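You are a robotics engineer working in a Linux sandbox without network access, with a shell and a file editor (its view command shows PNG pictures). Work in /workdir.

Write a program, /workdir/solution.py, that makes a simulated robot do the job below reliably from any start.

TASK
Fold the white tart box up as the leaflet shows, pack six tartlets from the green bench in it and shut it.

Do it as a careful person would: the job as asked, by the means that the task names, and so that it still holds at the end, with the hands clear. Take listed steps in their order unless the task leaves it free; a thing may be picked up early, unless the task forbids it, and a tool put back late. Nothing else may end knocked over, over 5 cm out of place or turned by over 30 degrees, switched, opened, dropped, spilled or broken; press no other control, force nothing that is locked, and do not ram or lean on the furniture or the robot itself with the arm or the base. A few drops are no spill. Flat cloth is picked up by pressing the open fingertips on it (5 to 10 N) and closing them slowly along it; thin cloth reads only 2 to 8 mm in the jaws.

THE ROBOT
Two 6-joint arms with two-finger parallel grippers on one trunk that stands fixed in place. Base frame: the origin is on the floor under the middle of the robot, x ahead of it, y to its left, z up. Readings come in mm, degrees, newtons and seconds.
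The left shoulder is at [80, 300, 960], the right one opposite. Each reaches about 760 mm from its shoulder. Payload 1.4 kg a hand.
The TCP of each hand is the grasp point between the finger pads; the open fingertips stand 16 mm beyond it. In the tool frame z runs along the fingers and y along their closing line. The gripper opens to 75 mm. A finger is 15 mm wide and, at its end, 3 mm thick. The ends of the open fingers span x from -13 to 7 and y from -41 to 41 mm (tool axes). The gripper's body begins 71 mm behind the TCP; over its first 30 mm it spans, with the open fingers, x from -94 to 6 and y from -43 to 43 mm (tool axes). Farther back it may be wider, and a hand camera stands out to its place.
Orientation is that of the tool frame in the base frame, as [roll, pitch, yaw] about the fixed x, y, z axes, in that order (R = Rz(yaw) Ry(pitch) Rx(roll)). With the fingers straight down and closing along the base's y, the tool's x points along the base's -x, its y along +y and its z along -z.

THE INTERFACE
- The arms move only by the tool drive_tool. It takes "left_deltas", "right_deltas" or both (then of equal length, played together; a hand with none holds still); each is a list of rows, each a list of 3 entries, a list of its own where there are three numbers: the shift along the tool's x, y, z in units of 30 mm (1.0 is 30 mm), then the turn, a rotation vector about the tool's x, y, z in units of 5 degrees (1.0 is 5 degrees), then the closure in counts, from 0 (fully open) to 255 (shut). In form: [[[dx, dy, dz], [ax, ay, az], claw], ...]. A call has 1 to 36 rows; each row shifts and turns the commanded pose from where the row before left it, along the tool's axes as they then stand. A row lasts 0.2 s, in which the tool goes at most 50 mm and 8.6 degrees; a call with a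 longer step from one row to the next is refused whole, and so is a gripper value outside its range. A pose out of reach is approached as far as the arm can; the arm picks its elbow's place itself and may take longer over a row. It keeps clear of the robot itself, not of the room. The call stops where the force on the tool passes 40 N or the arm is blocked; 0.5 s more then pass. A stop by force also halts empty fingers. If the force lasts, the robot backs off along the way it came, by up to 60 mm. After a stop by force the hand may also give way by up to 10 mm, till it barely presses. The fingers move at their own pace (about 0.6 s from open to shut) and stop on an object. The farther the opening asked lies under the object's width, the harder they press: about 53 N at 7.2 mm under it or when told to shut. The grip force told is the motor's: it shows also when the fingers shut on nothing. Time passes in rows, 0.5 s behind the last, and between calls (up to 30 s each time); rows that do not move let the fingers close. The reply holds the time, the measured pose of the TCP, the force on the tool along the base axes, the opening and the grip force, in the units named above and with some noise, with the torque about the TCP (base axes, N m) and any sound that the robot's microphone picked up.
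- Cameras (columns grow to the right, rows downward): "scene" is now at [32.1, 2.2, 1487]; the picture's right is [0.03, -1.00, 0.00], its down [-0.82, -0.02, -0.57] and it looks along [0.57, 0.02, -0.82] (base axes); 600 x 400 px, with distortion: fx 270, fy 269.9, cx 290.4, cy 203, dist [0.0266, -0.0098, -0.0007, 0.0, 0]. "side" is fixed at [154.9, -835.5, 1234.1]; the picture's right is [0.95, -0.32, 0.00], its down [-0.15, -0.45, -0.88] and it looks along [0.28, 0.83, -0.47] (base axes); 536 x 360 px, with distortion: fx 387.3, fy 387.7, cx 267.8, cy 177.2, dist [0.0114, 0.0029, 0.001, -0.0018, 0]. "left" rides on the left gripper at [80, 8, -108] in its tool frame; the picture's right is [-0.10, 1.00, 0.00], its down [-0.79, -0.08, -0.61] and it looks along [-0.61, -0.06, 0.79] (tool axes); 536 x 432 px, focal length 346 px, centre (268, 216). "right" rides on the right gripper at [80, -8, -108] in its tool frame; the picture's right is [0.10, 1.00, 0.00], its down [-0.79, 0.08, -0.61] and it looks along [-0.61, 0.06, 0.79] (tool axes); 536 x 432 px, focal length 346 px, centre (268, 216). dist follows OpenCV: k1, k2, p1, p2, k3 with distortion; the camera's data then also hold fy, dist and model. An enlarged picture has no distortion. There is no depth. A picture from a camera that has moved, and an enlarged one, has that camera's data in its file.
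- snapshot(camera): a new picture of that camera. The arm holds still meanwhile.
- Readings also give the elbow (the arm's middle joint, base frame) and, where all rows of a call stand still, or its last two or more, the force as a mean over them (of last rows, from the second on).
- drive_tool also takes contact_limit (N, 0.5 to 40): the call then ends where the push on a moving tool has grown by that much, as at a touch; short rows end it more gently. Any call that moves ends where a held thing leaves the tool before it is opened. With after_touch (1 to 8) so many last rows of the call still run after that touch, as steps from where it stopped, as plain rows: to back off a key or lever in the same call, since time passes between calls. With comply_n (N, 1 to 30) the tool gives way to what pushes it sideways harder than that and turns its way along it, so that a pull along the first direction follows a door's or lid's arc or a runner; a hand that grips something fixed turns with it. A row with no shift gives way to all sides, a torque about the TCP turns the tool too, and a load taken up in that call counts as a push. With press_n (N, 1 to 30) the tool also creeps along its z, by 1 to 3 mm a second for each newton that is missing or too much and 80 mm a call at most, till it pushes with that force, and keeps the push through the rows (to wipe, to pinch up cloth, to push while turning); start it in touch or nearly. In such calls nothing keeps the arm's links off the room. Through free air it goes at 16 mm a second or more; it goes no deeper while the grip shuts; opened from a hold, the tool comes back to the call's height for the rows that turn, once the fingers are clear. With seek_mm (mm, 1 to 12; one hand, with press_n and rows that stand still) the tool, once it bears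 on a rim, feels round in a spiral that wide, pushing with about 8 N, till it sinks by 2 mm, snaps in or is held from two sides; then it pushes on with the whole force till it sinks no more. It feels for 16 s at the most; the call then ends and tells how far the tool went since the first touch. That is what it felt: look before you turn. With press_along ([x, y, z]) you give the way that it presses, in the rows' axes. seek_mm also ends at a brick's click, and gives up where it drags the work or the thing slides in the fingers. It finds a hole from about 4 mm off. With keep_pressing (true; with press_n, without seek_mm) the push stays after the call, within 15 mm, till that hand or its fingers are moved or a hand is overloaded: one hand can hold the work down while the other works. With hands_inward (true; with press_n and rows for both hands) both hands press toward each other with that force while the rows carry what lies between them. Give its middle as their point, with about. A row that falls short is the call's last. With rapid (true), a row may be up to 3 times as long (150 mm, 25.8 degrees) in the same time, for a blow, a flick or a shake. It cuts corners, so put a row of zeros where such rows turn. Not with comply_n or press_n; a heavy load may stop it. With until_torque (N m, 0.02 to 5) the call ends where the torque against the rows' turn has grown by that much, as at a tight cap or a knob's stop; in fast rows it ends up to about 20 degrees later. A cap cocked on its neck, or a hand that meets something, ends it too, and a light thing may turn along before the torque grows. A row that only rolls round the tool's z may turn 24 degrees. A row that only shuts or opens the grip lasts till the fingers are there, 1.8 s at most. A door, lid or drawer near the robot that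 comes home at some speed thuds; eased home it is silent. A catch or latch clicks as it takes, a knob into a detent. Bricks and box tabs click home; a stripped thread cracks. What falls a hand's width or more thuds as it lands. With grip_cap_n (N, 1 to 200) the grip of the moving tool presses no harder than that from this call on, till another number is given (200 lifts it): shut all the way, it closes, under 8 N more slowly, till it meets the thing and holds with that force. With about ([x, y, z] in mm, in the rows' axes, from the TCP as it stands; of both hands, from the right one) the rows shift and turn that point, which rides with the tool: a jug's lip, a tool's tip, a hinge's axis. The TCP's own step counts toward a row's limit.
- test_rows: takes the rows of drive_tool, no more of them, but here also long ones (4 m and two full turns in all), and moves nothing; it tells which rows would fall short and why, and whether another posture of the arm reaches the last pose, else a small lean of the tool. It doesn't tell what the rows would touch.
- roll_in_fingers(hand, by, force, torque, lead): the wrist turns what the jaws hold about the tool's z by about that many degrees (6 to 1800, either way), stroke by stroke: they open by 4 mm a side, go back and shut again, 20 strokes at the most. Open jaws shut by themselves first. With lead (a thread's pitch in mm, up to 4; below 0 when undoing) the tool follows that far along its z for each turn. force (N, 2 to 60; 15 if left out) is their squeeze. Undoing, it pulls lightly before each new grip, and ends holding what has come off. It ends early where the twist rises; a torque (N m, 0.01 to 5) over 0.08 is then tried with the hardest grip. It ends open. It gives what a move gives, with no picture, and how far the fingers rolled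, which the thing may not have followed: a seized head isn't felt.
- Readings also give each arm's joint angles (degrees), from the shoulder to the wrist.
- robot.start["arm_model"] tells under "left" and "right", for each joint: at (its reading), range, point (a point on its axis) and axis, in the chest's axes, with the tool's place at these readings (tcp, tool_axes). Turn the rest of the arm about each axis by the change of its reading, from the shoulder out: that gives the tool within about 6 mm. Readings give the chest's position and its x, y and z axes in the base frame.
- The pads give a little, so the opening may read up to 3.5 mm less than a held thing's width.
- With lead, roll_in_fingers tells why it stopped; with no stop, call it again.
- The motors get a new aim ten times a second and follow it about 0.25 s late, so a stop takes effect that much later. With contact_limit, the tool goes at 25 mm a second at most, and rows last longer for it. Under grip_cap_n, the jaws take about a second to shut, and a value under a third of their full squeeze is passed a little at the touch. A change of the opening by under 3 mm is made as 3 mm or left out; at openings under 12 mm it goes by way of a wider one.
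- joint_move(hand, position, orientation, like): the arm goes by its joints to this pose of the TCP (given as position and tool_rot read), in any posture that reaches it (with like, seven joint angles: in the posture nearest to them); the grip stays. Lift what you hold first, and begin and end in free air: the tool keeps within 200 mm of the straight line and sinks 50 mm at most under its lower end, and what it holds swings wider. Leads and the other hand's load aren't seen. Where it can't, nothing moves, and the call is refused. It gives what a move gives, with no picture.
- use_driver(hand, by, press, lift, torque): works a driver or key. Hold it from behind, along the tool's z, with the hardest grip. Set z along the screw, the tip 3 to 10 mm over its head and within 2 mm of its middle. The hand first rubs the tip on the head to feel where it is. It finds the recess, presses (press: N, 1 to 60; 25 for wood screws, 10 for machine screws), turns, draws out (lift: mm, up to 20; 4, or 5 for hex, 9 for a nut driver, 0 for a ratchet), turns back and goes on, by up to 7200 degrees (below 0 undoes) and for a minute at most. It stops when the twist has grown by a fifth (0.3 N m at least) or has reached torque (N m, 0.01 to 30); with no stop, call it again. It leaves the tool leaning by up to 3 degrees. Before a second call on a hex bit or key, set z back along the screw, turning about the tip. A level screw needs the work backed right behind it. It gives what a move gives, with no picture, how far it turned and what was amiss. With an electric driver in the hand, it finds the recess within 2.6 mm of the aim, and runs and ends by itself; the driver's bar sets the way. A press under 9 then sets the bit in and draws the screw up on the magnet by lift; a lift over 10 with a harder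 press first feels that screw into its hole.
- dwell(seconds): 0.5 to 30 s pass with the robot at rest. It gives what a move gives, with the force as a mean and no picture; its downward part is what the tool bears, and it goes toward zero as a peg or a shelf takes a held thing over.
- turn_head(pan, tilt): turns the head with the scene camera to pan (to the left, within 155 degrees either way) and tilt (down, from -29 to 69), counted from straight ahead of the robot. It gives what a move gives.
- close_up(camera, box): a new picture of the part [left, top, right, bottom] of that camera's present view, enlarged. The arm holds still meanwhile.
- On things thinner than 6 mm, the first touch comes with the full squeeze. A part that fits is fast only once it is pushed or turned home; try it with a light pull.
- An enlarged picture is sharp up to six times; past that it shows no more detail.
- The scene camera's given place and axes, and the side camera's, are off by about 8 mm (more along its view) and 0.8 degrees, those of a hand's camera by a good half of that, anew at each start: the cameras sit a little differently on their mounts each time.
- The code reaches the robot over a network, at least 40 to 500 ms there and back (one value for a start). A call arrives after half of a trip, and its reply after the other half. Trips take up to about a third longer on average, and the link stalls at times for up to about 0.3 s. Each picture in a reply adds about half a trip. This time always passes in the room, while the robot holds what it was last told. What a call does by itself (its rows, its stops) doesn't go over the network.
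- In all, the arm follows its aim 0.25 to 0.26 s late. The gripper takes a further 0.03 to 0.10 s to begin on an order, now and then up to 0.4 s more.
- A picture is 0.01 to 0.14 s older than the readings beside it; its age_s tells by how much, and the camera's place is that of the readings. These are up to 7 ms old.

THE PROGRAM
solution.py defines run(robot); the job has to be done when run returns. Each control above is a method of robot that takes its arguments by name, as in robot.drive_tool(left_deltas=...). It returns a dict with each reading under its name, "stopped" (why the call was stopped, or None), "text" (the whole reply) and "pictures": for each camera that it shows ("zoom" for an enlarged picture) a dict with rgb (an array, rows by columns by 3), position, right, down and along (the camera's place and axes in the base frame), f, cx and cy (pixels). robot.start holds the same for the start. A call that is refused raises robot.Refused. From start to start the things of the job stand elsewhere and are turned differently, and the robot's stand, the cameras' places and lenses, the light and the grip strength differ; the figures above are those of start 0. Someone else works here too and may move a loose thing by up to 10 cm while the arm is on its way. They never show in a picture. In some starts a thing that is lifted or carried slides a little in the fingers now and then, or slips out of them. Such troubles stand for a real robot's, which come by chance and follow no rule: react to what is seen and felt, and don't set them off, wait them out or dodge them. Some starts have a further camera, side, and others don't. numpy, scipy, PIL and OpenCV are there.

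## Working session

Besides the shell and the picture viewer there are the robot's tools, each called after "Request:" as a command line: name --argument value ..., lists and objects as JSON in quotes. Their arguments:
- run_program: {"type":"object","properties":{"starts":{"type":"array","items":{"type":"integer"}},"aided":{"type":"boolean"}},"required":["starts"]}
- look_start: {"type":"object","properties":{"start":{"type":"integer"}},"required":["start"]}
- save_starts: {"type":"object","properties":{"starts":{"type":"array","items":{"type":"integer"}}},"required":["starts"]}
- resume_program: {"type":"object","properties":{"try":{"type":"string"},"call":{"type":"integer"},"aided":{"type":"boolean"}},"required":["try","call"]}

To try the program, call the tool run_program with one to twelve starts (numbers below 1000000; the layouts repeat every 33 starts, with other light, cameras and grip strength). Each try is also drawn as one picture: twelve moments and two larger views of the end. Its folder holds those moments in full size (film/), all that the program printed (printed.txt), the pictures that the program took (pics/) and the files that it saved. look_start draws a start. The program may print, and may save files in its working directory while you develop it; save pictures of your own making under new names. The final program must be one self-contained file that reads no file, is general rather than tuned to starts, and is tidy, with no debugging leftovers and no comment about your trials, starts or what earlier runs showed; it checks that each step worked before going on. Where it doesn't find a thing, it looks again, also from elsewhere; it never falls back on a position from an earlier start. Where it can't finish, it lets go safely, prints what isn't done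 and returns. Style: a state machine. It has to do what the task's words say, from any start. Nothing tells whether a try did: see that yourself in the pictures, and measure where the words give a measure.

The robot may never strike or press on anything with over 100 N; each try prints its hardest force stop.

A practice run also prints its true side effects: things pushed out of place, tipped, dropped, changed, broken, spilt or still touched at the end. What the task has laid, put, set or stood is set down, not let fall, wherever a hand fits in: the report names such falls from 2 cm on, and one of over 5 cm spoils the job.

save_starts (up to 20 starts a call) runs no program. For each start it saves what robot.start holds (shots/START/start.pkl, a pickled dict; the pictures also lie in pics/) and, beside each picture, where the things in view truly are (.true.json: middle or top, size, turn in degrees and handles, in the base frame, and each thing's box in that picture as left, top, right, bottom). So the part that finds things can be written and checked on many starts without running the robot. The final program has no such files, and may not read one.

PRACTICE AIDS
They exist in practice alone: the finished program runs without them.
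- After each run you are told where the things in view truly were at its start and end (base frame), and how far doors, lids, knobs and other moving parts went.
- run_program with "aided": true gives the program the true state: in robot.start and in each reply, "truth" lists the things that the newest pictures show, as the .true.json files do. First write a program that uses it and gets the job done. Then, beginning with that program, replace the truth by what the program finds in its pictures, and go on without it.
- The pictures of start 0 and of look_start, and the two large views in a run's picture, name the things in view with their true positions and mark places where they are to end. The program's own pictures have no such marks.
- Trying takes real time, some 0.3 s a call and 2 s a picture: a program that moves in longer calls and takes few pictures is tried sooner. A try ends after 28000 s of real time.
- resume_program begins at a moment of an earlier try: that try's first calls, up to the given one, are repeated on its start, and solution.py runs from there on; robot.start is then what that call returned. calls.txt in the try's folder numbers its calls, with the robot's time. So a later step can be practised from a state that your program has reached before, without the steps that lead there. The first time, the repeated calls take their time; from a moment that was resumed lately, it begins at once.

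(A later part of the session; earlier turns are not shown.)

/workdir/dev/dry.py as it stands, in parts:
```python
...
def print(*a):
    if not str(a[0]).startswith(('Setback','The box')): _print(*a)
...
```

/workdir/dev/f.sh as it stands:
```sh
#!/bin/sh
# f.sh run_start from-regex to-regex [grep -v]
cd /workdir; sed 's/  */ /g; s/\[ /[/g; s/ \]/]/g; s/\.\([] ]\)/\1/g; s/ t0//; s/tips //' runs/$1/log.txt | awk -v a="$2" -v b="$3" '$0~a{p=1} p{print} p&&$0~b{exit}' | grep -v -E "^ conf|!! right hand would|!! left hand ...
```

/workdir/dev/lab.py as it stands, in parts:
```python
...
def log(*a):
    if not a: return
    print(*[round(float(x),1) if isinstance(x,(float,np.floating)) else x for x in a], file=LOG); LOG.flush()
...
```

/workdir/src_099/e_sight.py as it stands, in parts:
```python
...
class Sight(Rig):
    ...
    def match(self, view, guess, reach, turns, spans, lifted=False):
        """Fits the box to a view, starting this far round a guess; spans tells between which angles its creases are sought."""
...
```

Request:
run_program --starts '[1,2,19]'

```text
start 1: the program ran to its end; ended at 1156 s after 903 calls; force stops 0; side effects: none; picture: runs/101_start1/film.png
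truly, at the start (base frame, mm): white tart box middle [448.0, -202.0, 751.0], turned 150.0 degrees; tartlet middle [623.0, 151.0, 760.0], turned 139.0 degrees; white tart box inside top [447.0, -204.0, 753.0], turned 150.0 degrees; tartlet middle [371.0, 73.0, 760.0], turned -89.0 degrees; tartlet middle [561.0, 40.0, 760.0], turned 91.0 degrees; tartlet middle [385.0, 154.0, 760.0], turned -71.0 degrees; tartlet middle [484.0, 44.0, 760.0], turned -24.0 degrees; tartlet middle [474.0, 154.0, 760.0], turned 26.0 degrees; white tart box right side middle [336.0, -138.0, 751.0], turned to 0.0 degrees (shut 90.0, open 0.0); white tart box right back ear middle [285.0, -228.0, 751.0], turned to 0.0 degrees (shut 90.0, open 0.0); white tart box right front ear middle [388.0, -47.0, 751.0], turned to -0.0 degrees (shut 90.0, open 0.0); white tart box back wall middle [396.0, -292.0, 751.0], turned to -0.0 degrees (shut 90.0, open 0.0); white tart box right lid wing middle [243.0, -322.0, 751.0], turned to 0.0 degrees (shut 90.0, open 0.0); white tart box front wall middle [499.0, -112.0, 751.0], turned to -0.0 degrees (shut 90.0, open 0.0); white tart box wall top middle [513.0, -88.0, 751.0], turned to -0.0 degrees (shut 90.0, open 0.0); white tart box inner wall middle [526.0, -64.0, 751.0], turned to -0.0 degrees (shut 90.0, open 0.0)
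truly, at the end (base frame, mm): white tart box middle [448.0, -202.0, 751.0], turned 150.0 degrees; tartlet middle [624.0, 154.0, 760.0], turned 137.0 degrees; white tart box inside top [447.0, -204.0, 753.0], turned 150.0 degrees; tartlet middle [370.0, 74.0, 760.0], turned -81.0 degrees; tartlet middle [563.0, 41.0, 760.0], turned 91.0 degrees; tartlet middle [386.0, 154.0, 760.0], turned -72.0 degrees; tartlet middle [486.0, 42.0, 760.0], turned -32.0 degrees; tartlet middle [476.0, 155.0, 760.0], turned 26.0 degrees; white tart box lid flap middle [301.0, -460.0, 751.0], turned to 0.0 degrees (shut 90.0, open 0.0); white tart box lid middle [348.0, -378.0, 751.0], turned to -0.0 degrees (shut 90.0, open 0.0); white tart box right lid wing middle [243.0, -322.0, 751.0], turned to 0.0 degrees (shut 90.0, open 0.0); white tart box left lid wing middle [449.0, -439.0, 751.0], turned to 0.0 degrees (shut 90.0, open 0.0); white tart box back wall middle [396.0, -292.0, 751.0], turned to -0.0 degrees (shut 90.0, open 0.0); white tart box right back ear middle [285.0, -228.0, 751.0], turned to 0.0 degrees (shut 90.0, open 0.0); blue cooling block middle [325.0, 745.0, 785.0], turned 0.0 degrees; forked post middle [370.0, -780.0, 793.0], turned -90.0 degrees
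truly, parts that move: white tart box right side turns from 90 (shut) to 0 (open) degrees: 0 at the start, 0 to 0 on the way, 0 at the end; white tart box right back ear turns from 90 (shut) to 0 (open) degrees: 0 at the start, 0 to 0 on the way, 0 at the end; white tart box right front ear turns from 90 (shut) to 0 (open) degrees: -0 at the start, -0 to -0 on the way, -0 at the end; white tart box back wall turns from 90 (shut) to 0 (open) degrees: -0 at the start, -0 to -0 on the way, -0 at the end; white tart box right lid wing turns from 90 (shut) to 0 (open) degrees: 0 at the start, 0 to 0 on the way, 0 at the end; white tart box front wall turns from 90 (shut) to 0 (open) degrees: -0 at the start, -0 to -0 on the way, -0 at the end; white tart box wall top turns from 90 (shut) to 0 (open) degrees: -0 at the start, -0 to -0 on the way, -0 at the end; white tart box inner wall turns from 90 (shut) to 0 (open) degrees: -0 at the start, -0 to -0 on the way, -0 at the end

start 2: the program ran to its end; ended at 3 s after 4 calls; force stops 0; side effects: none; picture: runs/101_start2/film.png
truly, at the start (base frame, mm): white tart box middle [498.0, -97.0, 751.0], turned 155.0 degrees; tartlet middle [509.0, 169.0, 760.0], turned 8.0 degrees; white tart box inside top [498.0, -98.0, 753.0], turned 155.0 degrees; tartlet middle [633.0, 124.0, 760.0], turned 95.0 degrees; tartlet middle [434.0, 290.0, 760.0], turned -71.0 degrees; tartlet middle [429.0, 132.0, 760.0], turned -114.0 degrees; tartlet middle [674.0, 217.0, 760.0], turned 90.0 degrees; tartlet middle [524.0, 272.0, 760.0], turned 36.0 degrees; white tart box right side middle [382.0, -43.0, 751.0], turned to 0.0 degrees (shut 90.0, open 0.0); white tart box right back ear middle [338.0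, -137.0, 751.0], turned to 0.0 degrees (shut 90.0, open 0.0); white tart box right front ear middle [426.0, 52.0, 751.0], turned to -0.0 degrees (shut 90.0, open 0.0); white tart box right lid wing middle [305.0, -234.0, 751.0], turned to 0.0 degrees (shut 90.0, open 0.0); white tart box back wall middle [455.0, -191.0, 751.0], turned to -0.0 degrees (shut 90.0, open 0.0); white tart box front wall middle [542.0, -3.0, 751.0], turned to -0.0 degrees (shut 90.0, open 0.0); white tart box wall top middle [554.0, 23.0, 751.0], turned to -0.0 degrees (shut 90.0, open 0.0); white tart box lid middle [413.0, -280.0, 751.0], turned to -0.0 degrees (shut 90.0, open 0.0)
truly, at the end (base frame, mm): white tart box middle [498.0, -97.0, 751.0], turned 155.0 degrees; tartlet middle [509.0, 169.0, 760.0], turned 8.0 degrees; white tart box inside top [498.0, -98.0, 753.0], turned 155.0 degrees; tartlet middle [633.0, 124.0, 760.0], turned 95.0 degrees; tartlet middle [434.0, 290.0, 760.0], turned -71.0 degrees; tartlet middle [429.0, 132.0, 760.0], turned -114.0 degrees; tartlet middle [674.0, 217.0, 760.0], turned 90.0 degrees; tartlet middle [524.0, 272.0, 760.0], turned 36.0 degrees; white tart box right side middle [382.0, -43.0, 751.0], turned to 0.0 degrees (shut 90.0, open 0.0); white tart box right back ear middle [338.0, -137.0, 751.0], turned to 0.0 degrees (shut 90.0, open 0.0); white tart box right front ear middle [426.0, 52.0, 751.0], turned to -0.0 degrees (shut 90.0, open 0.0); white tart box right lid wing middle [305.0, -234.0, 751.0], turned to 0.0 degrees (shut 90.0, open 0.0); white tart box back wall middle [455.0, -191.0, 751.0], turned to -0.0 degrees (shut 90.0, open 0.0); white tart box front wall middle [542.0, -3.0, 751.0], turned to -0.0 degrees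 (shut 90.0, open 0.0); white tart box wall top middle [554.0, 23.0, 751.0], turned to -0.0 degrees (shut 90.0, open 0.0); white tart box lid middle [413.0, -280.0, 751.0], turned to -0.0 degrees (shut 90.0, open 0.0)
truly, parts that move: white tart box right side turns from 90 (shut) to 0 (open) degrees: 0 at the start, 0 to 0 on the way, 0 at the end; white tart box right back ear turns from 90 (shut) to 0 (open) degrees: 0 at the start, 0 to 0 on the way, 0 at the end; white tart box right front ear turns from 90 (shut) to 0 (open) degrees: -0 at the start, -0 to -0 on the way, -0 at the end; white tart box right lid wing turns from 90 (shut) to 0 (open) degrees: 0 at the start, 0 to 0 on the way, 0 at the end; white tart box back wall turns from 90 (shut) to 0 (open) degrees: -0 at the start, -0 to -0 on the way, -0 at the end; white tart box front wall turns from 90 (shut) to 0 (open) degrees: -0 at the start, -0 to -0 on the way, -0 at the end; white tart box wall top turns from 90 (shut) to 0 (open) degrees: -0 at the start, -0 to -0 on the way, -0 at the end; white tart box lid turns from 90 (shut) to 0 (open) degrees: -0 at the start, -0 to -0 on the way, -0 at the end

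start 19: the program ran to its end; ended at 1300 s after 901 calls; force stops 0; side effects: tartlet broken; picture: runs/101_start19/film.png
truly, at the start (base frame, mm): white tart box middle [511.0, -299.0, 751.0], turned 156.0 degrees; tartlet middle [451.0, 75.0, 760.0], turned -56.0 degrees; white tart box inside top [511.0, -300.0, 753.0], turned 156.0 degrees; tartlet middle [619.0, 86.0, 760.0], turned 105.0 degrees; tartlet middle [615.0, -47.0, 760.0], turned 91.0 degrees; tartlet middle [538.0, 74.0, 760.0], turned 40.0 degrees; tartlet middle [450.0, -40.0, 760.0], turned -59.0 degrees; tartlet middle [533.0, -22.0, 760.0], turned -8.0 degrees; white tart box right side middle [394.0, -246.0, 751.0], turned to 0.0 degrees (shut 90.0, open 0.0); white tart box right front ear middle [437.0, -150.0, 751.0], turned to -0.0 degrees (shut 90.0, open 0.0); white tart box right back ear middle [352.0, -340.0, 751.0], turned to 0.0 degrees (shut 90.0, open 0.0); white tart box front wall middle [554.0, -204.0, 751.0], turned to -0.0 degrees (shut 90.0, open 0.0); white tart box back wall middle [469.0, -393.0, 751.0], turned to -0.0 degrees (shut 90.0, open 0.0); white tart box wall top middle [566.0, -179.0, 751.0], turned to -0.0 degrees (shut 90.0, open 0.0); white tart box inner wall middle [577.0, -154.0, 751.0], turned to -0.0 degrees (shut 90.0, open 0.0); white tart box right lid wing middle [319.0, -437.0, 751.0], turned to 0.0 degrees (shut 90.0, open 0.0)
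truly, at the end (base frame, mm): white tart box middle [511.0, -299.0, 751.0], turned 156.0 degrees; tartlet middle [453.0, 76.0, 760.0], turned -58.0 degrees; white tart box inside top [511.0, -300.0, 753.0], turned 156.0 degrees; tartlet middle [622.0, 89.0, 760.0], turned 105.0 degrees; tartlet middle [619.0, -49.0, 760.0], turned 90.0 degrees; tartlet middle [542.0, 76.0, 760.0], turned 33.0 degrees; tartlet middle [452.0, -42.0, 760.0], turned -61.0 degrees; tartlet middle [537.0, -25.0, 760.0], turned -4.0 degrees; white tart box right lid wing middle [319.0, -437.0, 751.0], turned to 0.0 degrees (shut 90.0, open 0.0); white tart box lid flap middle [390.0, -569.0, 751.0], turned to 0.0 degrees (shut 90.0, open 0.0); white tart box right back ear middle [352.0, -340.0, 751.0], turned to 0.0 degrees (shut 90.0, open 0.0); white tart box lid middle [428.0, -483.0, 751.0], turned to -0.0 degrees (shut 90.0, open 0.0); blue cooling block middle [375.0, 645.0, 785.0], turned 0.0 degrees; white tart box back wall middle [469.0, -393.0, 751.0], turned to -0.0 degrees (shut 90.0, open 0.0); white carrier base middle [170.0, 750.0, 805.0], turned 0.0 degrees; white tart box right side middle [394.0, -246.0, 751.0], turned to 0.0 degrees (shut 90.0, open 0.0)
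truly, parts that move: white tart box right side turns from 90 (shut) to 0 (open) degrees: 0 at the start, 0 to 0 on the way, 0 at the end; white tart box right front ear turns from 90 (shut) to 0 (open) degrees: -0 at the start, -0 to -0 on the way, -0 at the end; white tart box right back ear turns from 90 (shut) to 0 (open) degrees: 0 at the start, 0 to 0 on the way, 0 at the end; white tart box front wall turns from 90 (shut) to 0 (open) degrees: -0 at the start, -0 to -0 on the way, -0 at the end; white tart box back wall turns from 90 (shut) to 0 (open) degrees: -0 at the start, -0 to -0 on the way, -0 at the end; white tart box wall top turns from 90 (shut) to 0 (open) degrees: -0 at the start, -0 to -0 on the way, -0 at the end; white tart box inner wall turns from 90 (shut) to 0 (open) degrees: -0 at the start, -0 to -0 on the way, -0 at the end; white tart box right lid wing turns from 90 (shut) to 0 (open) degrees: 0 at the start, 0 to 0 on the way, 0 at the end
```

```bash
cd /workdir; for s in 1 19; do echo "== $s"; grep -E "^([A-G] |setback|FAILED)" runs/101_start$s/log.txt | cut -c1-640; done; cat runs/101_start2/log.txt | head
```

```text
== 1
D left 31 [622.  147.4] 50.0>[2]45.4/1.6>45.4/1.8  50.4>[2]44.8/1.2>44.8/2.0  49.6>[2]43.8/2.1>43.8/1.9  49.8>[2]44.2/1.7>44.2/2.2  50.2>[2]43.4/2.3>46.0/0.0  49.6>[1]44.0/1.3>44.0/1.7  50.0>[2]45.2/1.4>45.2/1.1  50.2>[2]44.4/1.0>44.6/1.4  49.6>[2]44.2/0.5>44.4/1.1  50.4>[1]44.0/1.0>44.0/1.5  50.0>[2]45.2/0.6>45.2/1.3  50.2>[2]45.4/0.9>45.6/0.6  50.4>[2]44.2/1.2>44.2/1.3  50.2>[2]45.4/0.8>45.4/1.0  50.4>[2]44.4/1.3>44.4/1.2  50.4>[1]44.0/1.2>44.0/1.8  50.0>[2]45.2/0.9>45.2/0.9  50.2>[2]44.4/0.8>44.4/1.3  50.4>[2]44.4/0.9>44.4/1.3  50.4>[2]44.2/0.8>44.2/1.3  50.2>[2]44.0/2.2>44.0/1.3  50.0>[2]45.2/0.5>45.2/0.9  50.2>[2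]45.4/1.1>45.4/
E left 24 [559.4  37.7] 48.4>44.6/1.3>44.6/1.3  48.6>[2]42.8/1.5>42.8/1.2  48.8>[2]43.0/2.1>43.0/1.0  48.0>[2]44.2/0.9>44.2/1.4  48.2>[2]42.8/1.8>42.8/1.5  48.8>[2]43.0/2.0>43.0/1.3  49.0>[2]44.2/0.7>44.2/1.1  48.2>[2]42.8/1.8>42.8/2.2  48.8>[2]42.8/1.8>42.8/1.3  48.8>[2]43.2/1.9>43.2/1.4  48.2>[2]43.2/1.6>43.2/1.9  48.2>[2]44.4/0.6>44.4/1.5  48.4>[2]43.0/2.0>43.0/2.2  49.0>[2]44.2/1.0>44.2/0.9  48.2>[2]43.2/1.8>43.2/2.3  48.2>[2]43.4/1.0>43.4/2.2  48.4>[2]42.8/1.7>42.8/2.1  48.8>[2]43.0/1.8>43.0/1.9  49.0>[2]44.2/1.6>44.2/1.1  48.2>[2]43.6/1.2>43.6/0.8  48.6>[2]43.2/1.1>43.2/2.0  48.2>[2]42.8/2.2>42.8/2.2  48.8>[2]42.8/1.9>42.8/2.0
F left 0 [385.9 152.3] [3]43.6/2.5>43.6/2.3  [2]43.2/2.5>43.6/2.1  [3]43.8/2.2>43.8/2.1  [2]43.2/2.7>43.2/2.9  [1]43.0/2.8>43.6/2.8  [2]42.6/2.8>45.2/0.0  [2]43.8/1.7>43.8/1.6  [2]43.6/1.2>43.6/1.7  [3]44.8/0.9>44.8/1.1  [3]43.8/1.3>43.8/1.1  [3]44.0/1.3>44.0/1.4  [2]43.8/1.5>43.8/1.3  [2]44.0/1.6>44.0/1.0  [2]44.0/1.1>44.0/1.1  [2]43.6/1.7>43.6/1.9  [3]44.8/0.2>44.8/0.5  [2]43.6/0.9>43.6/1.3  [3]44.8/1.0>44.8/0.7  [3]43.6/1.4>43.6/1.1  [3]44.8/0.0>44.8/0.9  [3]43.8/2.0>43.8/1.8  [2]43.8/1.1>43.8/1.5  [1]43.6/1.6>43.6/1.8  [3]43.8/1.7>43.8/1.3  [2]43.6/1.9>43.6/0.8  [3]44.8/0.7>44.8/0.9
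A left 0 [474. 151.] 44.2/2.2>44.2/2.2  42.4/3.2>42.4/3.2  42.0/3.7>42.0/3.4  42.0/3.8>42.0/4.0  44.4/2.2>44.4/1.5  42.4/3.1>42.4/2.8  44.8/1.5>44.8/1.6  [9]41.6/4.2>41.6/4.0  44.2/1.6>44.2/2.7  42.2/3.7>42.2/3.5  42.4/3.4>42.4/3.5  42.2/3.0>42.2/3.9  44.8/1.8>44.8/0.9  42.0/3.4>42.0/3.3  44.4/2.3>44.4/2.1  41.8/4.2>41.8/3.7  44.2/1.6>44.2/2.1  45.6/0.9>45.6/1.0  44.2/2.0>44.2/2.0  42.4/3.3>42.4/2.7  44.8/2.1>44.8/1.6  [9]41.6/4.1>41.6/4.4  44.0/1.6>44.0/2.1  45.6/1.0>45.6/1.8  44.0/1.8>44.0/2.3  41.6/4.2>41.6/3.8
D left 0 [482.7  42.9] 49.8>[2]46.8/1.4>45.8/1.7  49.8>[2]46.4/0.0>44.8/2.1  49.8>44.8/1.9>44.8/1.7  49.6>[2]46.4/0.9>44.8/1.2  49.8>[2]44.0/2.0>44.0/2.1  50.0>[2]44.6/1.8>44.6/2.4  49.6>[2]44.0/1.2>44.0/2.1  50.0>44.2/1.8>44.2/1.9  50.2>[2]43.8/2.5>43.8/1.7  49.8>[2]44.2/2.2>44.2/2.3  50.2>[2]44.4/4.1>45.8/1.2  49.8>44.0/1.7>44.0/1.6  50.0>45.2/0.2>45.2/0.7  50.2>[2]45.2/0.7>45.2/1.1  50.2>[2]44.0/1.1>44.0/1.2  50.0>44.0/0.9>44.0/1.5  50.0>44.2/2.2>44.0/2.2  50.0>[2]45.6/2.1>45.2/0.8  49.6>44.0/2.1>44.0/2.4  49.8>44.2/2.5>44.2/2.1  50.0>[2]45.6/2.6>45.6/2.8  49.6>44.0/3.5>43.8/2.1  49.8>44.2/1.7>44.2/2.5  50.2>45.6/2.1>45.6/2.1  49
G right 0 [370.8  72.9] [5]44.8/1.8>44.8/1.6  [5]45.0/0.1>45.2/0.4  45.2/1.1>45.2/0.4  43.6/1.0>43.6/1.4  [4]44.8/1.0>44.8/0.6  [4]45.2/0.1>45.4/0.6  [4]45.2/0.1>45.4/0.2  43.6/0.6>43.6/1.6  [4]44.8/1.2>44.8/0.6  [4]45.6/0.7>[2]45.6/1.1  [4]44.8/0.8>44.8/0.6  43.2/0.8>43.2/0.9  45.4/0.9>45.4/0.7  43.6/1.3>43.6/0.8  45.2/2.2>45.0/1.8  43.2/1.8>43.6/2.2  43.4/2.3>43.4/2.6  44.8/2.7>44.8/2.5  45.2/2.1>45.2/1.7  43.6/1.9>43.6/1.5  43.2/2.4>43.2/2.1  43.8/2.3>43.8/2.3  45.2/1.8>45.2/1.4  44.6/2.2>44.6/2.2  43.6/2.0>43.6/1.4  45.8/1.6>45.8/0.9
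== 19
D left 31 [619.7  83.9] 50.0>[2]44.6/1.3>44.6/1.6  49.7>45.6/0.6>45.9/0.5  49.7>[2]44.3/1.4>44.3/1.5  50.2>[2]45.4/1.4>45.4/1.3  50.5>[2]45.6/0.3>45.6/1.1  49.7>45.9/0.8>45.9/0.8  49.7>[2]44.3/1.5>44.6/1.5  50.5>[2]45.6/0.5>45.6/1.2  49.7>45.9/0.6>45.9/0.9  49.7>[2]44.3/1.6>44.3/1.6  50.2>[2]45.4/1.1>45.4/1.0  50.5>[2]45.6/0.8>45.6/0.7  49.7>45.6/0.2>45.6/0.9  49.7>[2]44.0/2.2>44.0/2.3  50.0>[2]45.1/0.8>45.4/1.2  50.2>[2]45.4/1.6>45.4/1.0  50.5>[2]45.6/0.6>45.6/0.9  49.7>[2]45.9/0.4>45.1/1.0  50.2>[2]45.4/0.1>45.4/0.1  50.2>[2]45.4/0.4>45.4/0.3  50.5>[2]45.6/1.0>45.6/0.4  50.5>45.6/0.5>45.6/0.1  49.7>45.6/0.4>[1]45.6/0.2  49.7>46.4/
E right 38 [616.3 -47.8] 48.9>[2]43.5/1.9>43.5/2.8  48.6>[2]43.7/1.7>43.7/1.9  48.9>[2]43.2/1.9>43.5/2.6  48.6>[2]43.7/1.7>44.0/2.0  48.9>[2]43.5/2.0>43.5/3.1  48.6>[2]44.0/1.1>44.0/2.2  48.9>[2]43.2/2.8>43.5/1.8  48.6>44.8/1.2>44.8/1.2  48.9>[2]43.2/2.1>43.2/2.7  48.6>[2]44.0/1.9>43.7/2.2  48.9>[2]43.2/2.5>43.5/2.9  48.6>[2]43.7/1.9>44.0/1.7  48.9>[2]45.1/0.7>45.1/0.0  48.9>[2]44.3/1.2>44.0/0.9  48.3>[2]44.3/0.8>44.3/0.5  48.3>[2]44.3/0.5>44.3/0.8  48.3>[2]44.6/0.7>44.6/1.0  48.6>[2]44.6/0.7>44.6/0.6  48.6>[2]42.7/1.7>44.0/0.7  48.9>42.9/1.0>42.9/1.3  48.9>[2]42.9/1.2>42.9/1.0  48.9>[1]42.9/0.8>42.9/1.5  48.9>[2]42.9/0.9>42.9/1.6  
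F right 24 [534.7 -23.7] [3]45.1/1.1>45.1/1.0  45.4/1.3>45.4/1.2  [3]43.7/1.2>43.7/1.6  [3]45.1/0.8>45.1/1.4  45.4/1.5>45.4/1.0  [3]44.3/1.7>44.0/1.5  [3]42.1/3.2>45.4/1.2  [3]44.8/1.9>44.8/1.3  [3]45.1/1.2>45.1/1.5  45.1/1.2>45.1/0.8  [3]43.5/2.7>43.5/2.1  [3]44.8/1.0>44.8/1.1  [3]45.1/1.1>45.1/1.1  45.4/1.2>45.4/0.8  [2]44.0/2.0>44.0/2.1  45.1/1.2>45.1/1.3  [3]42.1/2.7>44.8/2.0  [3]45.1/0.5>45.1/1.1  45.1/0.8>45.1/1.3  [3]43.7/1.6>43.7/1.9  [3]44.8/0.8>44.8/1.2  [3]45.1/0.9>45.1/1.1  [3]42.1/2.7>45.4/1.4  [3]44.0/1.6>44.0/1.9  [3]37.5/9.8>44.8/1.2  [3]44.8/0.2>44.8/0.8
A left 0 [539.   71.5] 44.0/2.2>44.0/2.2  43.5/1.8>43.5/3.0  44.0/1.8>44.0/2.4  [8]41.3/3.5>41.3/4.2  45.6/0.9>45.6/1.2  43.2/2.3>43.2/3.0  45.6/1.4>45.6/2.3  45.9/2.5>46.2/2.8  45.4/1.6>45.4/2.2  42.9/2.4>42.9/2.2  45.4/2.9>45.4/2.2  44.0/2.2>44.0/2.0  [7]41.6/0.0>41.9/0.1  [4]41.0/0.0>41.3/1.0  40.8/1.7>40.8/1.6  42.9/1.8>42.9/1.4  43.2/0.8>43.2/2.0  [4]41.3/1.7>41.6/1.4  [8]42.1/1.6>42.1/2.1  [3]40.5/1.3>40.8/2.6  41.6/0.9>41.6/1.2  41.0/1.7>41.0/1.7  [4]41.9/0.1>42.1/1.7  43.5/0.8>43.5/1.5  42.7/1.7>41.9/1.5  [4]41.3/2.8>41.3/2.6
D right 0 [451.8 -41.1] 49.7>[2]44.8/1.4>44.8/1.4  50.0>[1]44.3/1.8>44.3/1.8  50.2>[2]45.4/1.2>45.4/1.5  50.5>[2]45.6/0.6>45.6/1.0  49.7>[2]45.1/0.0>45.1/0.4  50.2>[2]45.4/0.2>45.4/1.0  50.5>[2]45.6/0.6>45.6/0.7  50.5>[2]45.6/0.8>45.6/1.2  49.7>45.9/0.9>45.6/1.0  49.7>44.0/1.3>44.0/1.4  50.0>[2]44.3/0.9>44.3/0.7  50.2>[2]45.4/0.8>45.4/0.7  50.5>45.6/0.6>45.6/0.7  49.4>[2]45.6/0.1>45.6/0.4  49.7>44.0/9.6>45.9/0.5  49.7>[2]44.0/0.9>44.3/1.1  50.2>[2]45.4/1.0>45.4/0.6  50.2>45.4/0.7>45.4/0.7  50.5>[2]45.6/0.8>45.6/0.4  49.7>45.6/0.1>45.6/1.2  49.7>45.4/1.1>45.4/0.3  50.2>[2]45.4/0.9>45.4/0.5  50.5>45.6/0.3>45.6/0.5  49.4>[2]45.6/0.4>45
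G left 0 [452.4  72.3] [5]44.8/1.3>44.8/1.4  [5]43.5/2.2>43.5/2.1  [5]45.6/1.1>45.6/1.2  [5]45.1/0.0>45.1/0.6  45.4/0.6>45.4/0.5  [4]44.3/4.2>45.1/0.3  45.4/1.0>45.4/0.4  [4]40.2/4.5>45.1/0.8  45.1/0.6>45.1/0.3  [4]42.7/1.2>45.1/0.1  45.4/1.1>45.4/0.7  [2]43.7/0.6>43.7/1.2  [4]44.8/0.6>44.8/0.6  [5]42.4/2.1>45.1/0.0  [3]42.9/1.8>45.1/0.8  [5]42.4/2.0>45.1/0.0  45.4/0.0>45.4/0.6  43.7/1.5>43.7/1.2  [4]44.8/0.4>44.8/0.6  [5]45.1/1.0>45.1/0.7  45.1/0.3>45.1/0.1  [4]44.8/0.2>45.1/0.7  [5]45.1/0.7>45.1/0.8  [4]44.3/1.2>44.3/0.8  45.4/0.8>45.4/0.3  [4]44.6/1.1>44.6/0.9
blank [448. -72.] 165.0 [ 29.4 -15.5  -8.1  -4.4   2.3  -5.7] 5.3
FAILED Setback('the flat box is not to be seen') ['survey:2195', 'find_blank:1000']
```

```bash
cd /workdir; grep -h -B1 "picked" runs/099_*/log.txt | grep -c "held thing"; head -c 600 runs/101_start19/printed.txt; python3 - <<'EOF'
import re
for s in (19,1):
    L=[l.split() for l in open(f'runs/101_start{s}/calls.txt') if l[0].isdigit()]
    t=[float(l[1]) for l in L]; k=[l[3] for l in L]
    # runs of drive_tool
    runs=[];i=0
    while i<len(k):
        j=i
        while j<len(k) and k[j]=='drive_tool': j+=1
        if j-i>90: runs.append((i,j))
        i=j+1
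    logs=[l for l in open(f'runs/101_start{s}/log.txt') if re.match('[A-G] ',l)]
    for (i,j),l in zip(runs,logs):
        m=l[0]; items=l.split(']',1)[1].split() ; per=5 if m in 'DE' else 4
        d=[round(t[a]-t[a-1],1) for a in range(i,j)]
        if m in 'FG' or (m=='A' and s==19):
            print(s,m,j-i); print(' '.join(map(str,d)))
EOF
```

```text
22
19 F 112
2.3 1.4 1.4 1.3 1.4 0.9 1.4 0.9 1.5 1.1 1.4 0.9 1.6 1.2 1.3 1.0 1.3 1.1 1.3 1.0 2.0 1.2 1.4 0.9 1.5 1.2 1.8 0.9 1.7 1.2 1.4 0.9 1.6 1.2 1.3 1.0 1.9 1.1 1.2 1.0 1.4 1.1 1.6 0.9 1.6 1.1 1.4 0.9 1.3 1.1 1.3 0.9 1.9 1.1 1.3 1.0 1.9 1.2 1.3 1.0 1.5 1.2 1.3 1.0 1.2 1.1 1.4 1.0 1.5 1.2 1.3 0.9 1.2 1.7 1.4 0.9 1.4 1.2 1.4 1.0 1.5 1.1 1.4 1.0 1.3 1.1 1.4 1.0 1.3 1.1 1.4 1.0 1.5 1.1 1.2 1.0 1.1 1.1 1.5 0.9 1.8 1.1 1.4 1.0 1.2 1.8 1.4 1.0 1.7 1.2 1.5 1.3
19 A 112
2.6 1.3 1.3 1.4 1.3 1.1 1.4 1.1 3.6 1.2 1.7 1.0 4.4 1.1 1.6 0.9 3.6 1.1 1.4 0.9 3.9 1.2 1.4 0.9 3.7 1.2 1.3 1.0 4.6 1.1 1.2 0.9 3.8 1.1 1.8 1.0 4.6 1.1 1.3 1.0 3.8 1.2 1.3 0.9 4.6 1.1 1.4 0.9 3.8 1.1 1.4 1.0 4.5 1.2 1.3 1.0 3.0 1.1 1.5 0.9 3.5 1.1 1.4 1.0 4.0 1.1 1.8 1.0 4.7 1.1 1.4 1.0 3.8 1.2 1.7 1.0 3.2 1.2 1.3 1.0 3.2 1.2 1.3 1.0 3.1 1.2 1.3 1.0 3.7 1.2 1.4 0.9 4.6 1.1 1.8 0.9 2.2 1.2 1.4 0.9 4.8 1.2 1.2 0.9 3.8 1.2 1.7 1.0 3.3 1.2 1.5 1.4
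19 G 112
2.6 1.3 1.4 1.4 1.3 0.9 1.4 1.0 2.4 1.2 1.4 0.9 3.1 1.2 1.3 1.0 2.1 1.1 1.4 0.9 2.9 1.1 1.4 1.0 3.1 1.2 1.8 0.9 2.7 1.2 1.4 0.9 3.2 1.2 1.3 1.0 2.6 1.2 1.4 0.9 3.2 1.2 1.3 1.0 2.8 1.6 1.4 0.9 3.2 1.2 1.4 1.0 2.4 1.1 1.4 1.0 1.7 1.1 1.4 1.0 2.7 1.6 1.3 1.0 1.8 1.6 1.4 1.0 2.6 1.6 1.4 0.9 3.2 1.1 1.4 0.9 4.3 1.2 1.3 1.0 2.1 1.2 1.3 1.0 2.7 1.2 1.3 1.0 3.2 1.1 1.4 0.9 2.6 1.2 1.3 1.0 1.9 1.2 1.3 0.9 2.5 1.2 1.3 1.0 3.1 1.1 1.4 0.9 2.6 1.2 1.5 1.6
1 F 113
2.3 1.2 1.2 1.2 1.3 1.2 0.8 1.2 0.8 1.0 1.0 1.2 0.9 1.0 1.5 1.2 0.8 1.1 1.0 1.2 0.9 1.0 1.0 1.2 0.8 1.0 1.5 1.2 0.8 1.1 1.5 1.2 0.8 1.0 1.0 1.2 0.8 1.1 1.0 1.2 0.8 1.1 1.0 1.2 0.8 1.0 1.0 1.2 0.8 1.6 1.0 1.2 0.8 1.1 1.0 1.2 0.8 1.0 1.0 1.2 0.8 1.5 1.0 1.2 1.0 1.0 1.0 1.2 0.8 1.3 1.0 1.2 0.8 1.0 1.0 1.2 0.8 1.1 1.0 1.3 0.8 1.0 1.0 1.2 0.8 1.1 1.0 1.2 0.9 0.9 1.0 1.2 0.9 1.0 1.0 1.0 0.8 1.0 1.0 1.2 0.8 1.0 1.0 1.2 0.9 1.1 1.0 1.2 0.8 1.1 1.0 1.4 1.3
1 G 112
2.3 1.2 1.2 1.3 1.2 1.0 1.2 0.8 2.2 1.0 1.2 0.8 3.1 1.0 1.0 0.8 3.0 1.0 1.2 1.0 4.1 1.1 1.4 0.8 1.9 1.0 1.2 0.8 2.7 1.0 1.0 0.8 2.0 1.0 1.3 0.8 4.2 1.0 1.2 0.8 1.4 1.0 1.6 0.8 3.1 1.2 1.2 0.8 2.0 1.0 1.2 0.8 3.8 1.1 1.2 0.8 3.0 1.0 1.2 0.8 4.0 1.0 1.2 0.8 3.0 1.1 1.2 0.8 4.0 1.0 1.2 0.8 3.0 1.0 1.2 0.9 4.0 1.0 1.0 0.8 3.0 1.1 1.2 0.8 4.0 1.0 1.2 0.8 3.0 1.1 1.2 0.8 4.0 1.0 1.2 0.8 3.1 1.0 1.2 0.8 4.0 1.0 1.2 1.0 3.0 1.0 1.2 0.8 3.9 1.0 1.6 1.2
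```

```bash
cd /workdir; for s in 0 1 2 7 8 11 15 16; do echo "== $s"; W=190 dev/f.sh 099_start$s "^shut" "pressed|SETBACK" "share|moved" | head -12; done
```

```text
== 0
shut (0, 12, 1)
 > over r [-5 46 70] [-5 85 31] err [-4 -0 -0] F [-1 2 5] w 55.1 g 1 box[406 -127] y175 bw=90 l=59
 look773 0.36 [409 -134] 174 e [0 -1 -0] bw=90(90) l=61(59) f=66(68)
@773 lid t=1436/1663
 > under l [-4 -57 97] [-4 -31 123] err [-3 -2 2] F [8 -8 3] w 37.0 g 1 box[405 -127] y175 
 > tuck l [-0 -62 56] [0 -41 77] err [2 4 1] F [2 -1 5] w 30.3 g 1 box[404 -131] y175 
 > turned l [-8 -71 83] [-9 -39 86] err [-8 6 10] F [13 -10 -2] w 32.6 g 0 box[405 -132] y174 
 > pressed l [-1 -88 53] [-1 -44 57] err [-1 7 21] F [-4 3 10] w 43.7 g 0 box[405 -132] y174 
== 1
shut (0, 12, 1)
 > over r [-4 40 72] [-3 79 33] err [-3 1 2] F [-0 4 8] w 55.2 g 1 box[409 -145] y190 bw=90 l=61
 look831 0.38 [408 -146] 189 e [1 -1 -0] bw=90(90) l=63(61) f=65(68)
@831 lid t=1483/1769
 > under l [6 -61 84] [6 -34 110] err [7 -5 -6] F [7 -12 2] w 37.2 g 1 box[408 -145] y190 
 > tuck l [-1 -61 57] [-1 -40 79] err [-2 3 3] F [-1 0 4] w 29.8 g 2 box[411 -149] y189 
 > turned l [1 -73 81] [1 -41 83] err [0 2 7] F [7 -12 -1] w 32.0 g 0 box[411 -149] y189 
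 > pressed l [1 -90 49] [1 -46 51] err [0 3 -0] F [-1 2 2] w 43.6 g 0 box[410 -148] y189 
== 2
shut (0, 24, 1)
 > over r [-2 44 73] [-2 82 34] err [-3 -0 2] F [1 2 6] w 54.5 g 1 box[440 -130] y191 bw=91 l=58
 look904 0.36 [432 -137] 190 e [0 -1 -0] bw=92(91) l=58(58) f=69(68)
@904 lid t=1625/1864
 > under l [-1 -58 95] [-1 -32 121] err [-1 -3 -3] F [6 -12 2] w 37.1 g 1 box[440 -130] y191 
 > tuck l [0 -61 56] [0 -40 78] err [1 3 2] F [0 -0 6] w 30.2 g 2 box[440 -132] y191 
 > turned l [-2 -68 80] [-2 -35 83] err [-3 7 7] F [7 -13 -1] w 33.1 g 1 box[441 -134] y190 
 > pressed l [-0 -85 49] [-1 -41 52] err [-2 8 8] F [-1 2 4] w 43.8 g 0 box[441 -133] y190 
== 7
== 8
shut (0, 12, 1)
 > over r [-4 43 71] [-3 82 32] err [-4 -1 1] F [-1 2 5] w 54.6 g 0 box[410 -121] y175 bw=91 l=60
 look786 0.34 [405 -126] 174 e [0 -0 -0] bw=91(91) l=61(60) f=65(67)
@786 lid t=1768/1927
 > under l [-2 -55 97] [-1 -29 124] err [-1 0 3] F [7 -9 2] w 37.2 g 1 box[410 -121] y175 
 > tuck l [1 -66 52] [1 -44 74] err [3 -1 -2] F [-1 -1 5] w 30.3 g 2 box[409 -124] y175 
 > turned l [-2 -65 81] [-3 -33 85] err [-7 11 8] F [10 -9 -2] w 32.5 g 0 box[413 -126] y173 
 > pressed l [4 -92 51] [3 -48 53] err [-1 3 4] F [-1 3 4] w 44.5 g 0 box[412 -126] y173 
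== 11
shut (0, 12, 1)
 > over r [-4 45 71] [-3 83 32] err [-2 -1 1] F [1 1 7] w 54.7 g 0 box[409 -143] y175 bw=91 l=59
 look902 0.31 [404 -142] 175 e [2 -2 -0] bw=91(91) l=60(59) f=67(68)
@902 lid t=1981/2186
 > under l [-6 -55 96] [-5 -29 122] err [-3 -3 0] F [9 -9 2] w 37.1 g 0 box[409 -142] y175 
 > tuck l [0 -64 52] [0 -42 73] err [3 -2 -3] F [-1 -1 5] w 30.4 g 2 box[409 -144] y175 
 > turned l [-7 -69 79] [-7 -37 82] err [-5 3 6] F [6 -6 -0] w 32.5 g 0 box[409 -145] y175 
 > pressed l [-3 -84 50] [-2 -40 54] err [0 7 18] F [-4 3 10] w 44.5 g 0 box[409 -145] y175 
== 15
shut (0, 12, 1)
 > over r [-3 43 71] [-3 81 32] err [-3 -1 1] F [-0 3 6] w 54.9 g 1 box[405 -139] y176 bw=90 l=60
 look752 0.31 [405 -135] 176 e [1 -0 -1] bw=90(90) l=61(60) f=65(67)
@752 lid t=1500/1716
 > under l [-5 -57 93] [-5 -30 119] err [-3 -2 -1] F [8 -9 3] w 37.2 g 1 box[404 -138] y175 
 > tuck l [-3 -60 56] [-3 -39 77] err [-1 1 1] F [-1 -1 4] w 30.0 g 2 box[404 -139] y176 
 > turned l [-7 -63 79] [-7 -31 82] err [-5 8 6] F [11 -10 -0] w 32.4 g 0 box[404 -139] y175 
 > pressed l [-2 -84 49] [-2 -40 52] err [-0 5 8] F [-0 1 4] w 44.4 g 0 box[404 -138] y175 
== 16
shut (0, 12, 1)
 > over r [-2 41 70] [-2 80 31] err [-2 1 -0] F [-2 2 7] w 55.7 g 2 box[397 -127] y171 bw=90 l=63
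 look850 0.30 [411 -129] 171 e [0 -2 0] bw=88(90) l=68(63) f=63(67)
@850 lid t=1873/2073
 > under l [-1 -62 82] [-1 -35 107] err [-1 -5 -2] F [9 -8 4] w 37.1 g 1 box[397 -129] y171 
 > tuck l [-2 -64 56] [-1 -43 78] err [-2 4 2] F [-3 -6 4] w 30.4 g 2 box[397 -137] y171 
 > turned l [-3 -75 80] [-3 -42 83] err [-4 4 7] F [5 -5 1] w 33.3 g 0 box[397 -136] y171 
 > pressed l [1 -93 51] [1 -48 53] err [0 4 8] F [1 -0 4] w 44.2 g 0 box[397 -135] y171 
```

```bash
cd /workdir; W=200 dev/f.sh 099_start7 "squeezed" "SETBACK" "share" | tail -8; echo; W=200 dev/f.sh 099_start0 "pressed l" "xxx" "share" | tail -32
```

```text
@348 squeezed t=606/686
 > press r [-86 -74 50] err [0 0 -4] F [2 1 21] w 0.0 g 41 box[364 -205] y179 fw=91 wt=56 iw=123
 > pressed r [-83 -72 45] err [3 2 -10] F [1 1 27] w 0.0 g 41 box[364 -205] y179 fw=90 wt=65 iw=114
 > eased l [39 -79 37] [39 -66 37] err [-6 0 5] F [-6 8 -0] w 13.0 g 4 box[363 -205] y179 fw=90 wt=77 iw=91
 > pressed r [-84 -71 44] err [3 3 -10] F [2 1 27] w 0.0 g 41 box[363 -205] y179 fw=90 wt=74 iw=96
 > eased l [40 -79 12] [40 -64 12] err [-5 -1 4] F [1 -4 5] w 14.6 g 18 box[363 -204] y179 fw=89 wt=73 iw=99
 !! stopped in row 13 (left hand): the held thing left the tool; the commanded pose is now the measured one
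SETBACK stopped in row 13 (left hand): the held thing left the tool; the commanded pose is now the measured one ['with_room:1965', 'roll_front:1597', 'lock_front:1631'] box[363 -204] y179 fw=90 wt=69 

SETBACK the lid does not stand as it should ['shut:2137', 'slope_lid:2085'] box[434 -96] y181 bw=76 f=31 l=59
 look996 0.30 [437 -101] 180 e [0 -1 0] bw=53(51) l=52(55) f=112(31) fbe=90(100)
shut (0, 12, 1)
 ~moved [-2 18] drive_tool ['shut:2135', 'push_lid_over:2072']
 > over r [-2 75 80] [-1 114 40] err [-11 3 2] F [-2 2 8] w 55.9 g 2 box[442 -64] y182 bw=68 l=58
 look1022 0.14 [446 -91] 182 e [0 -20 1] bw=93(68) l=43(58) f=67(31) nbe=89(96) fbe=90(98)
 look1023 -0.01 [434 -101] 182 e [-12 -30 1] bw=119(68) l=61(58) f=65(31) nbe=89(96) fbe=90(98)
 look1024 0.16 [446 -94] 182 e [1 -23 1] bw=97(68) l=37(58) f=87(31) nbe=89(96) fbe=90(98)
 look1025 0.32 [445 -71] 182 e [-1 0 1] bw=70(68) l=58(58) f=28(31) nbe=89(96) fbe=90(98)
 look1028 0.33 [445 -71] 182 e [-1 -1 1] bw=71(69) l=57(58) f=28(31) nbe=89(97) fbe=90(98)
 look1031 0.33 [445 -70] 182 e [-1 -0 1] bw=71(70) l=57(58) f=29(31) nbe=89(97) fbe=90(98)
 look1034 0.33 [445 -69] 182 e [-1 -0 -0] bw=73(72) l=58(58) f=29(31) nbe=89(97) fbe=90(98)
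SETBACK the lid does not stand as it should ['shut:2137', 'slope_lid:2085'] box[442 -61] y183 bw=74 f=31 l=58
 look1045 0.27 [445 -64] 182 e [-1 -0 -0] bw=54(51) l=53(55) f=103(31) fbe=90(98)
 look1046 0.29 [445 -64] 182 e [-1 0 -0] bw=53(51) l=53(55) f=29(31) fbe=90(98)
shut (0, 12, 1)
 ~moved [-5 20] drive_tool ['shut:2135', 'push_lid_over:2072']
 > over r [-1 74 81] [0 114 41] err [-11 2 3] F [-2 3 8] w 56.6 g 1 box[448 -26] y185 bw=68 l=58
 look1072 0.14 [454 -53] 185 e [2 -20 1] bw=92(68) l=41(58) f=82(31) nbe=89(97) fbe=90(98)
 look1073 0.19 [455 -57] 185 e [2 -24 1] bw=118(68) l=60(58) f=76(31) nbe=89(97) fbe=90(98)
 look1074 0.33 [452 -34] 185 e [-0 -1 1] bw=70(69) l=57(58) f=34(31) nbe=89(97) fbe=90(97)
 look1075 0.33 [452 -33] 185 e [-0 -0 1] bw=70(69) l=58(58) f=29(31) nbe=89(97) fbe=90(97)
 look1078 0.33 [452 -33] 184 e [-0 0 1] bw=70(70) l=58(58) f=29(31) nbe=89(97) fbe=90(97)
 look1081 0.32 [452 -32] 185 e [-0 -1 -0] bw=72(71) l=58(58) f=28(31) nbe=89(97) fbe=90(97)
 look1084 0.32 [452 -32] 185 e [-0 -1 -0] bw=74(73) l=58(58) f=28(31) nbe=89(97) fbe=90(97)
SETBACK the lid does not stand as it should ['shut:2137', 'slope_lid:2085'] box[448 -24] y186 bw=75 f=31 l=58
 look1095 0.28 [452 -28] 185 e [-0 -1 1] bw=54(51) l=52(55) f=108(31) fbe=90(98)
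bring [400 -140] 176.0
 > pinch l [-107 4 35] err [-1 2 3] F [1 -0 6] w 2.2 g 53 box[447 -20] y186 
 ~moved [-45 -104] drive_tool ['shut:2131', 'ready:1322', 'carry:1289']
SETBACK there is no clear way for the hand ['park:964', 'reach:955', 'travel:818'] box[402 -124] y177 
FAILED SystemExit('patience') ['trouble:2307']
```

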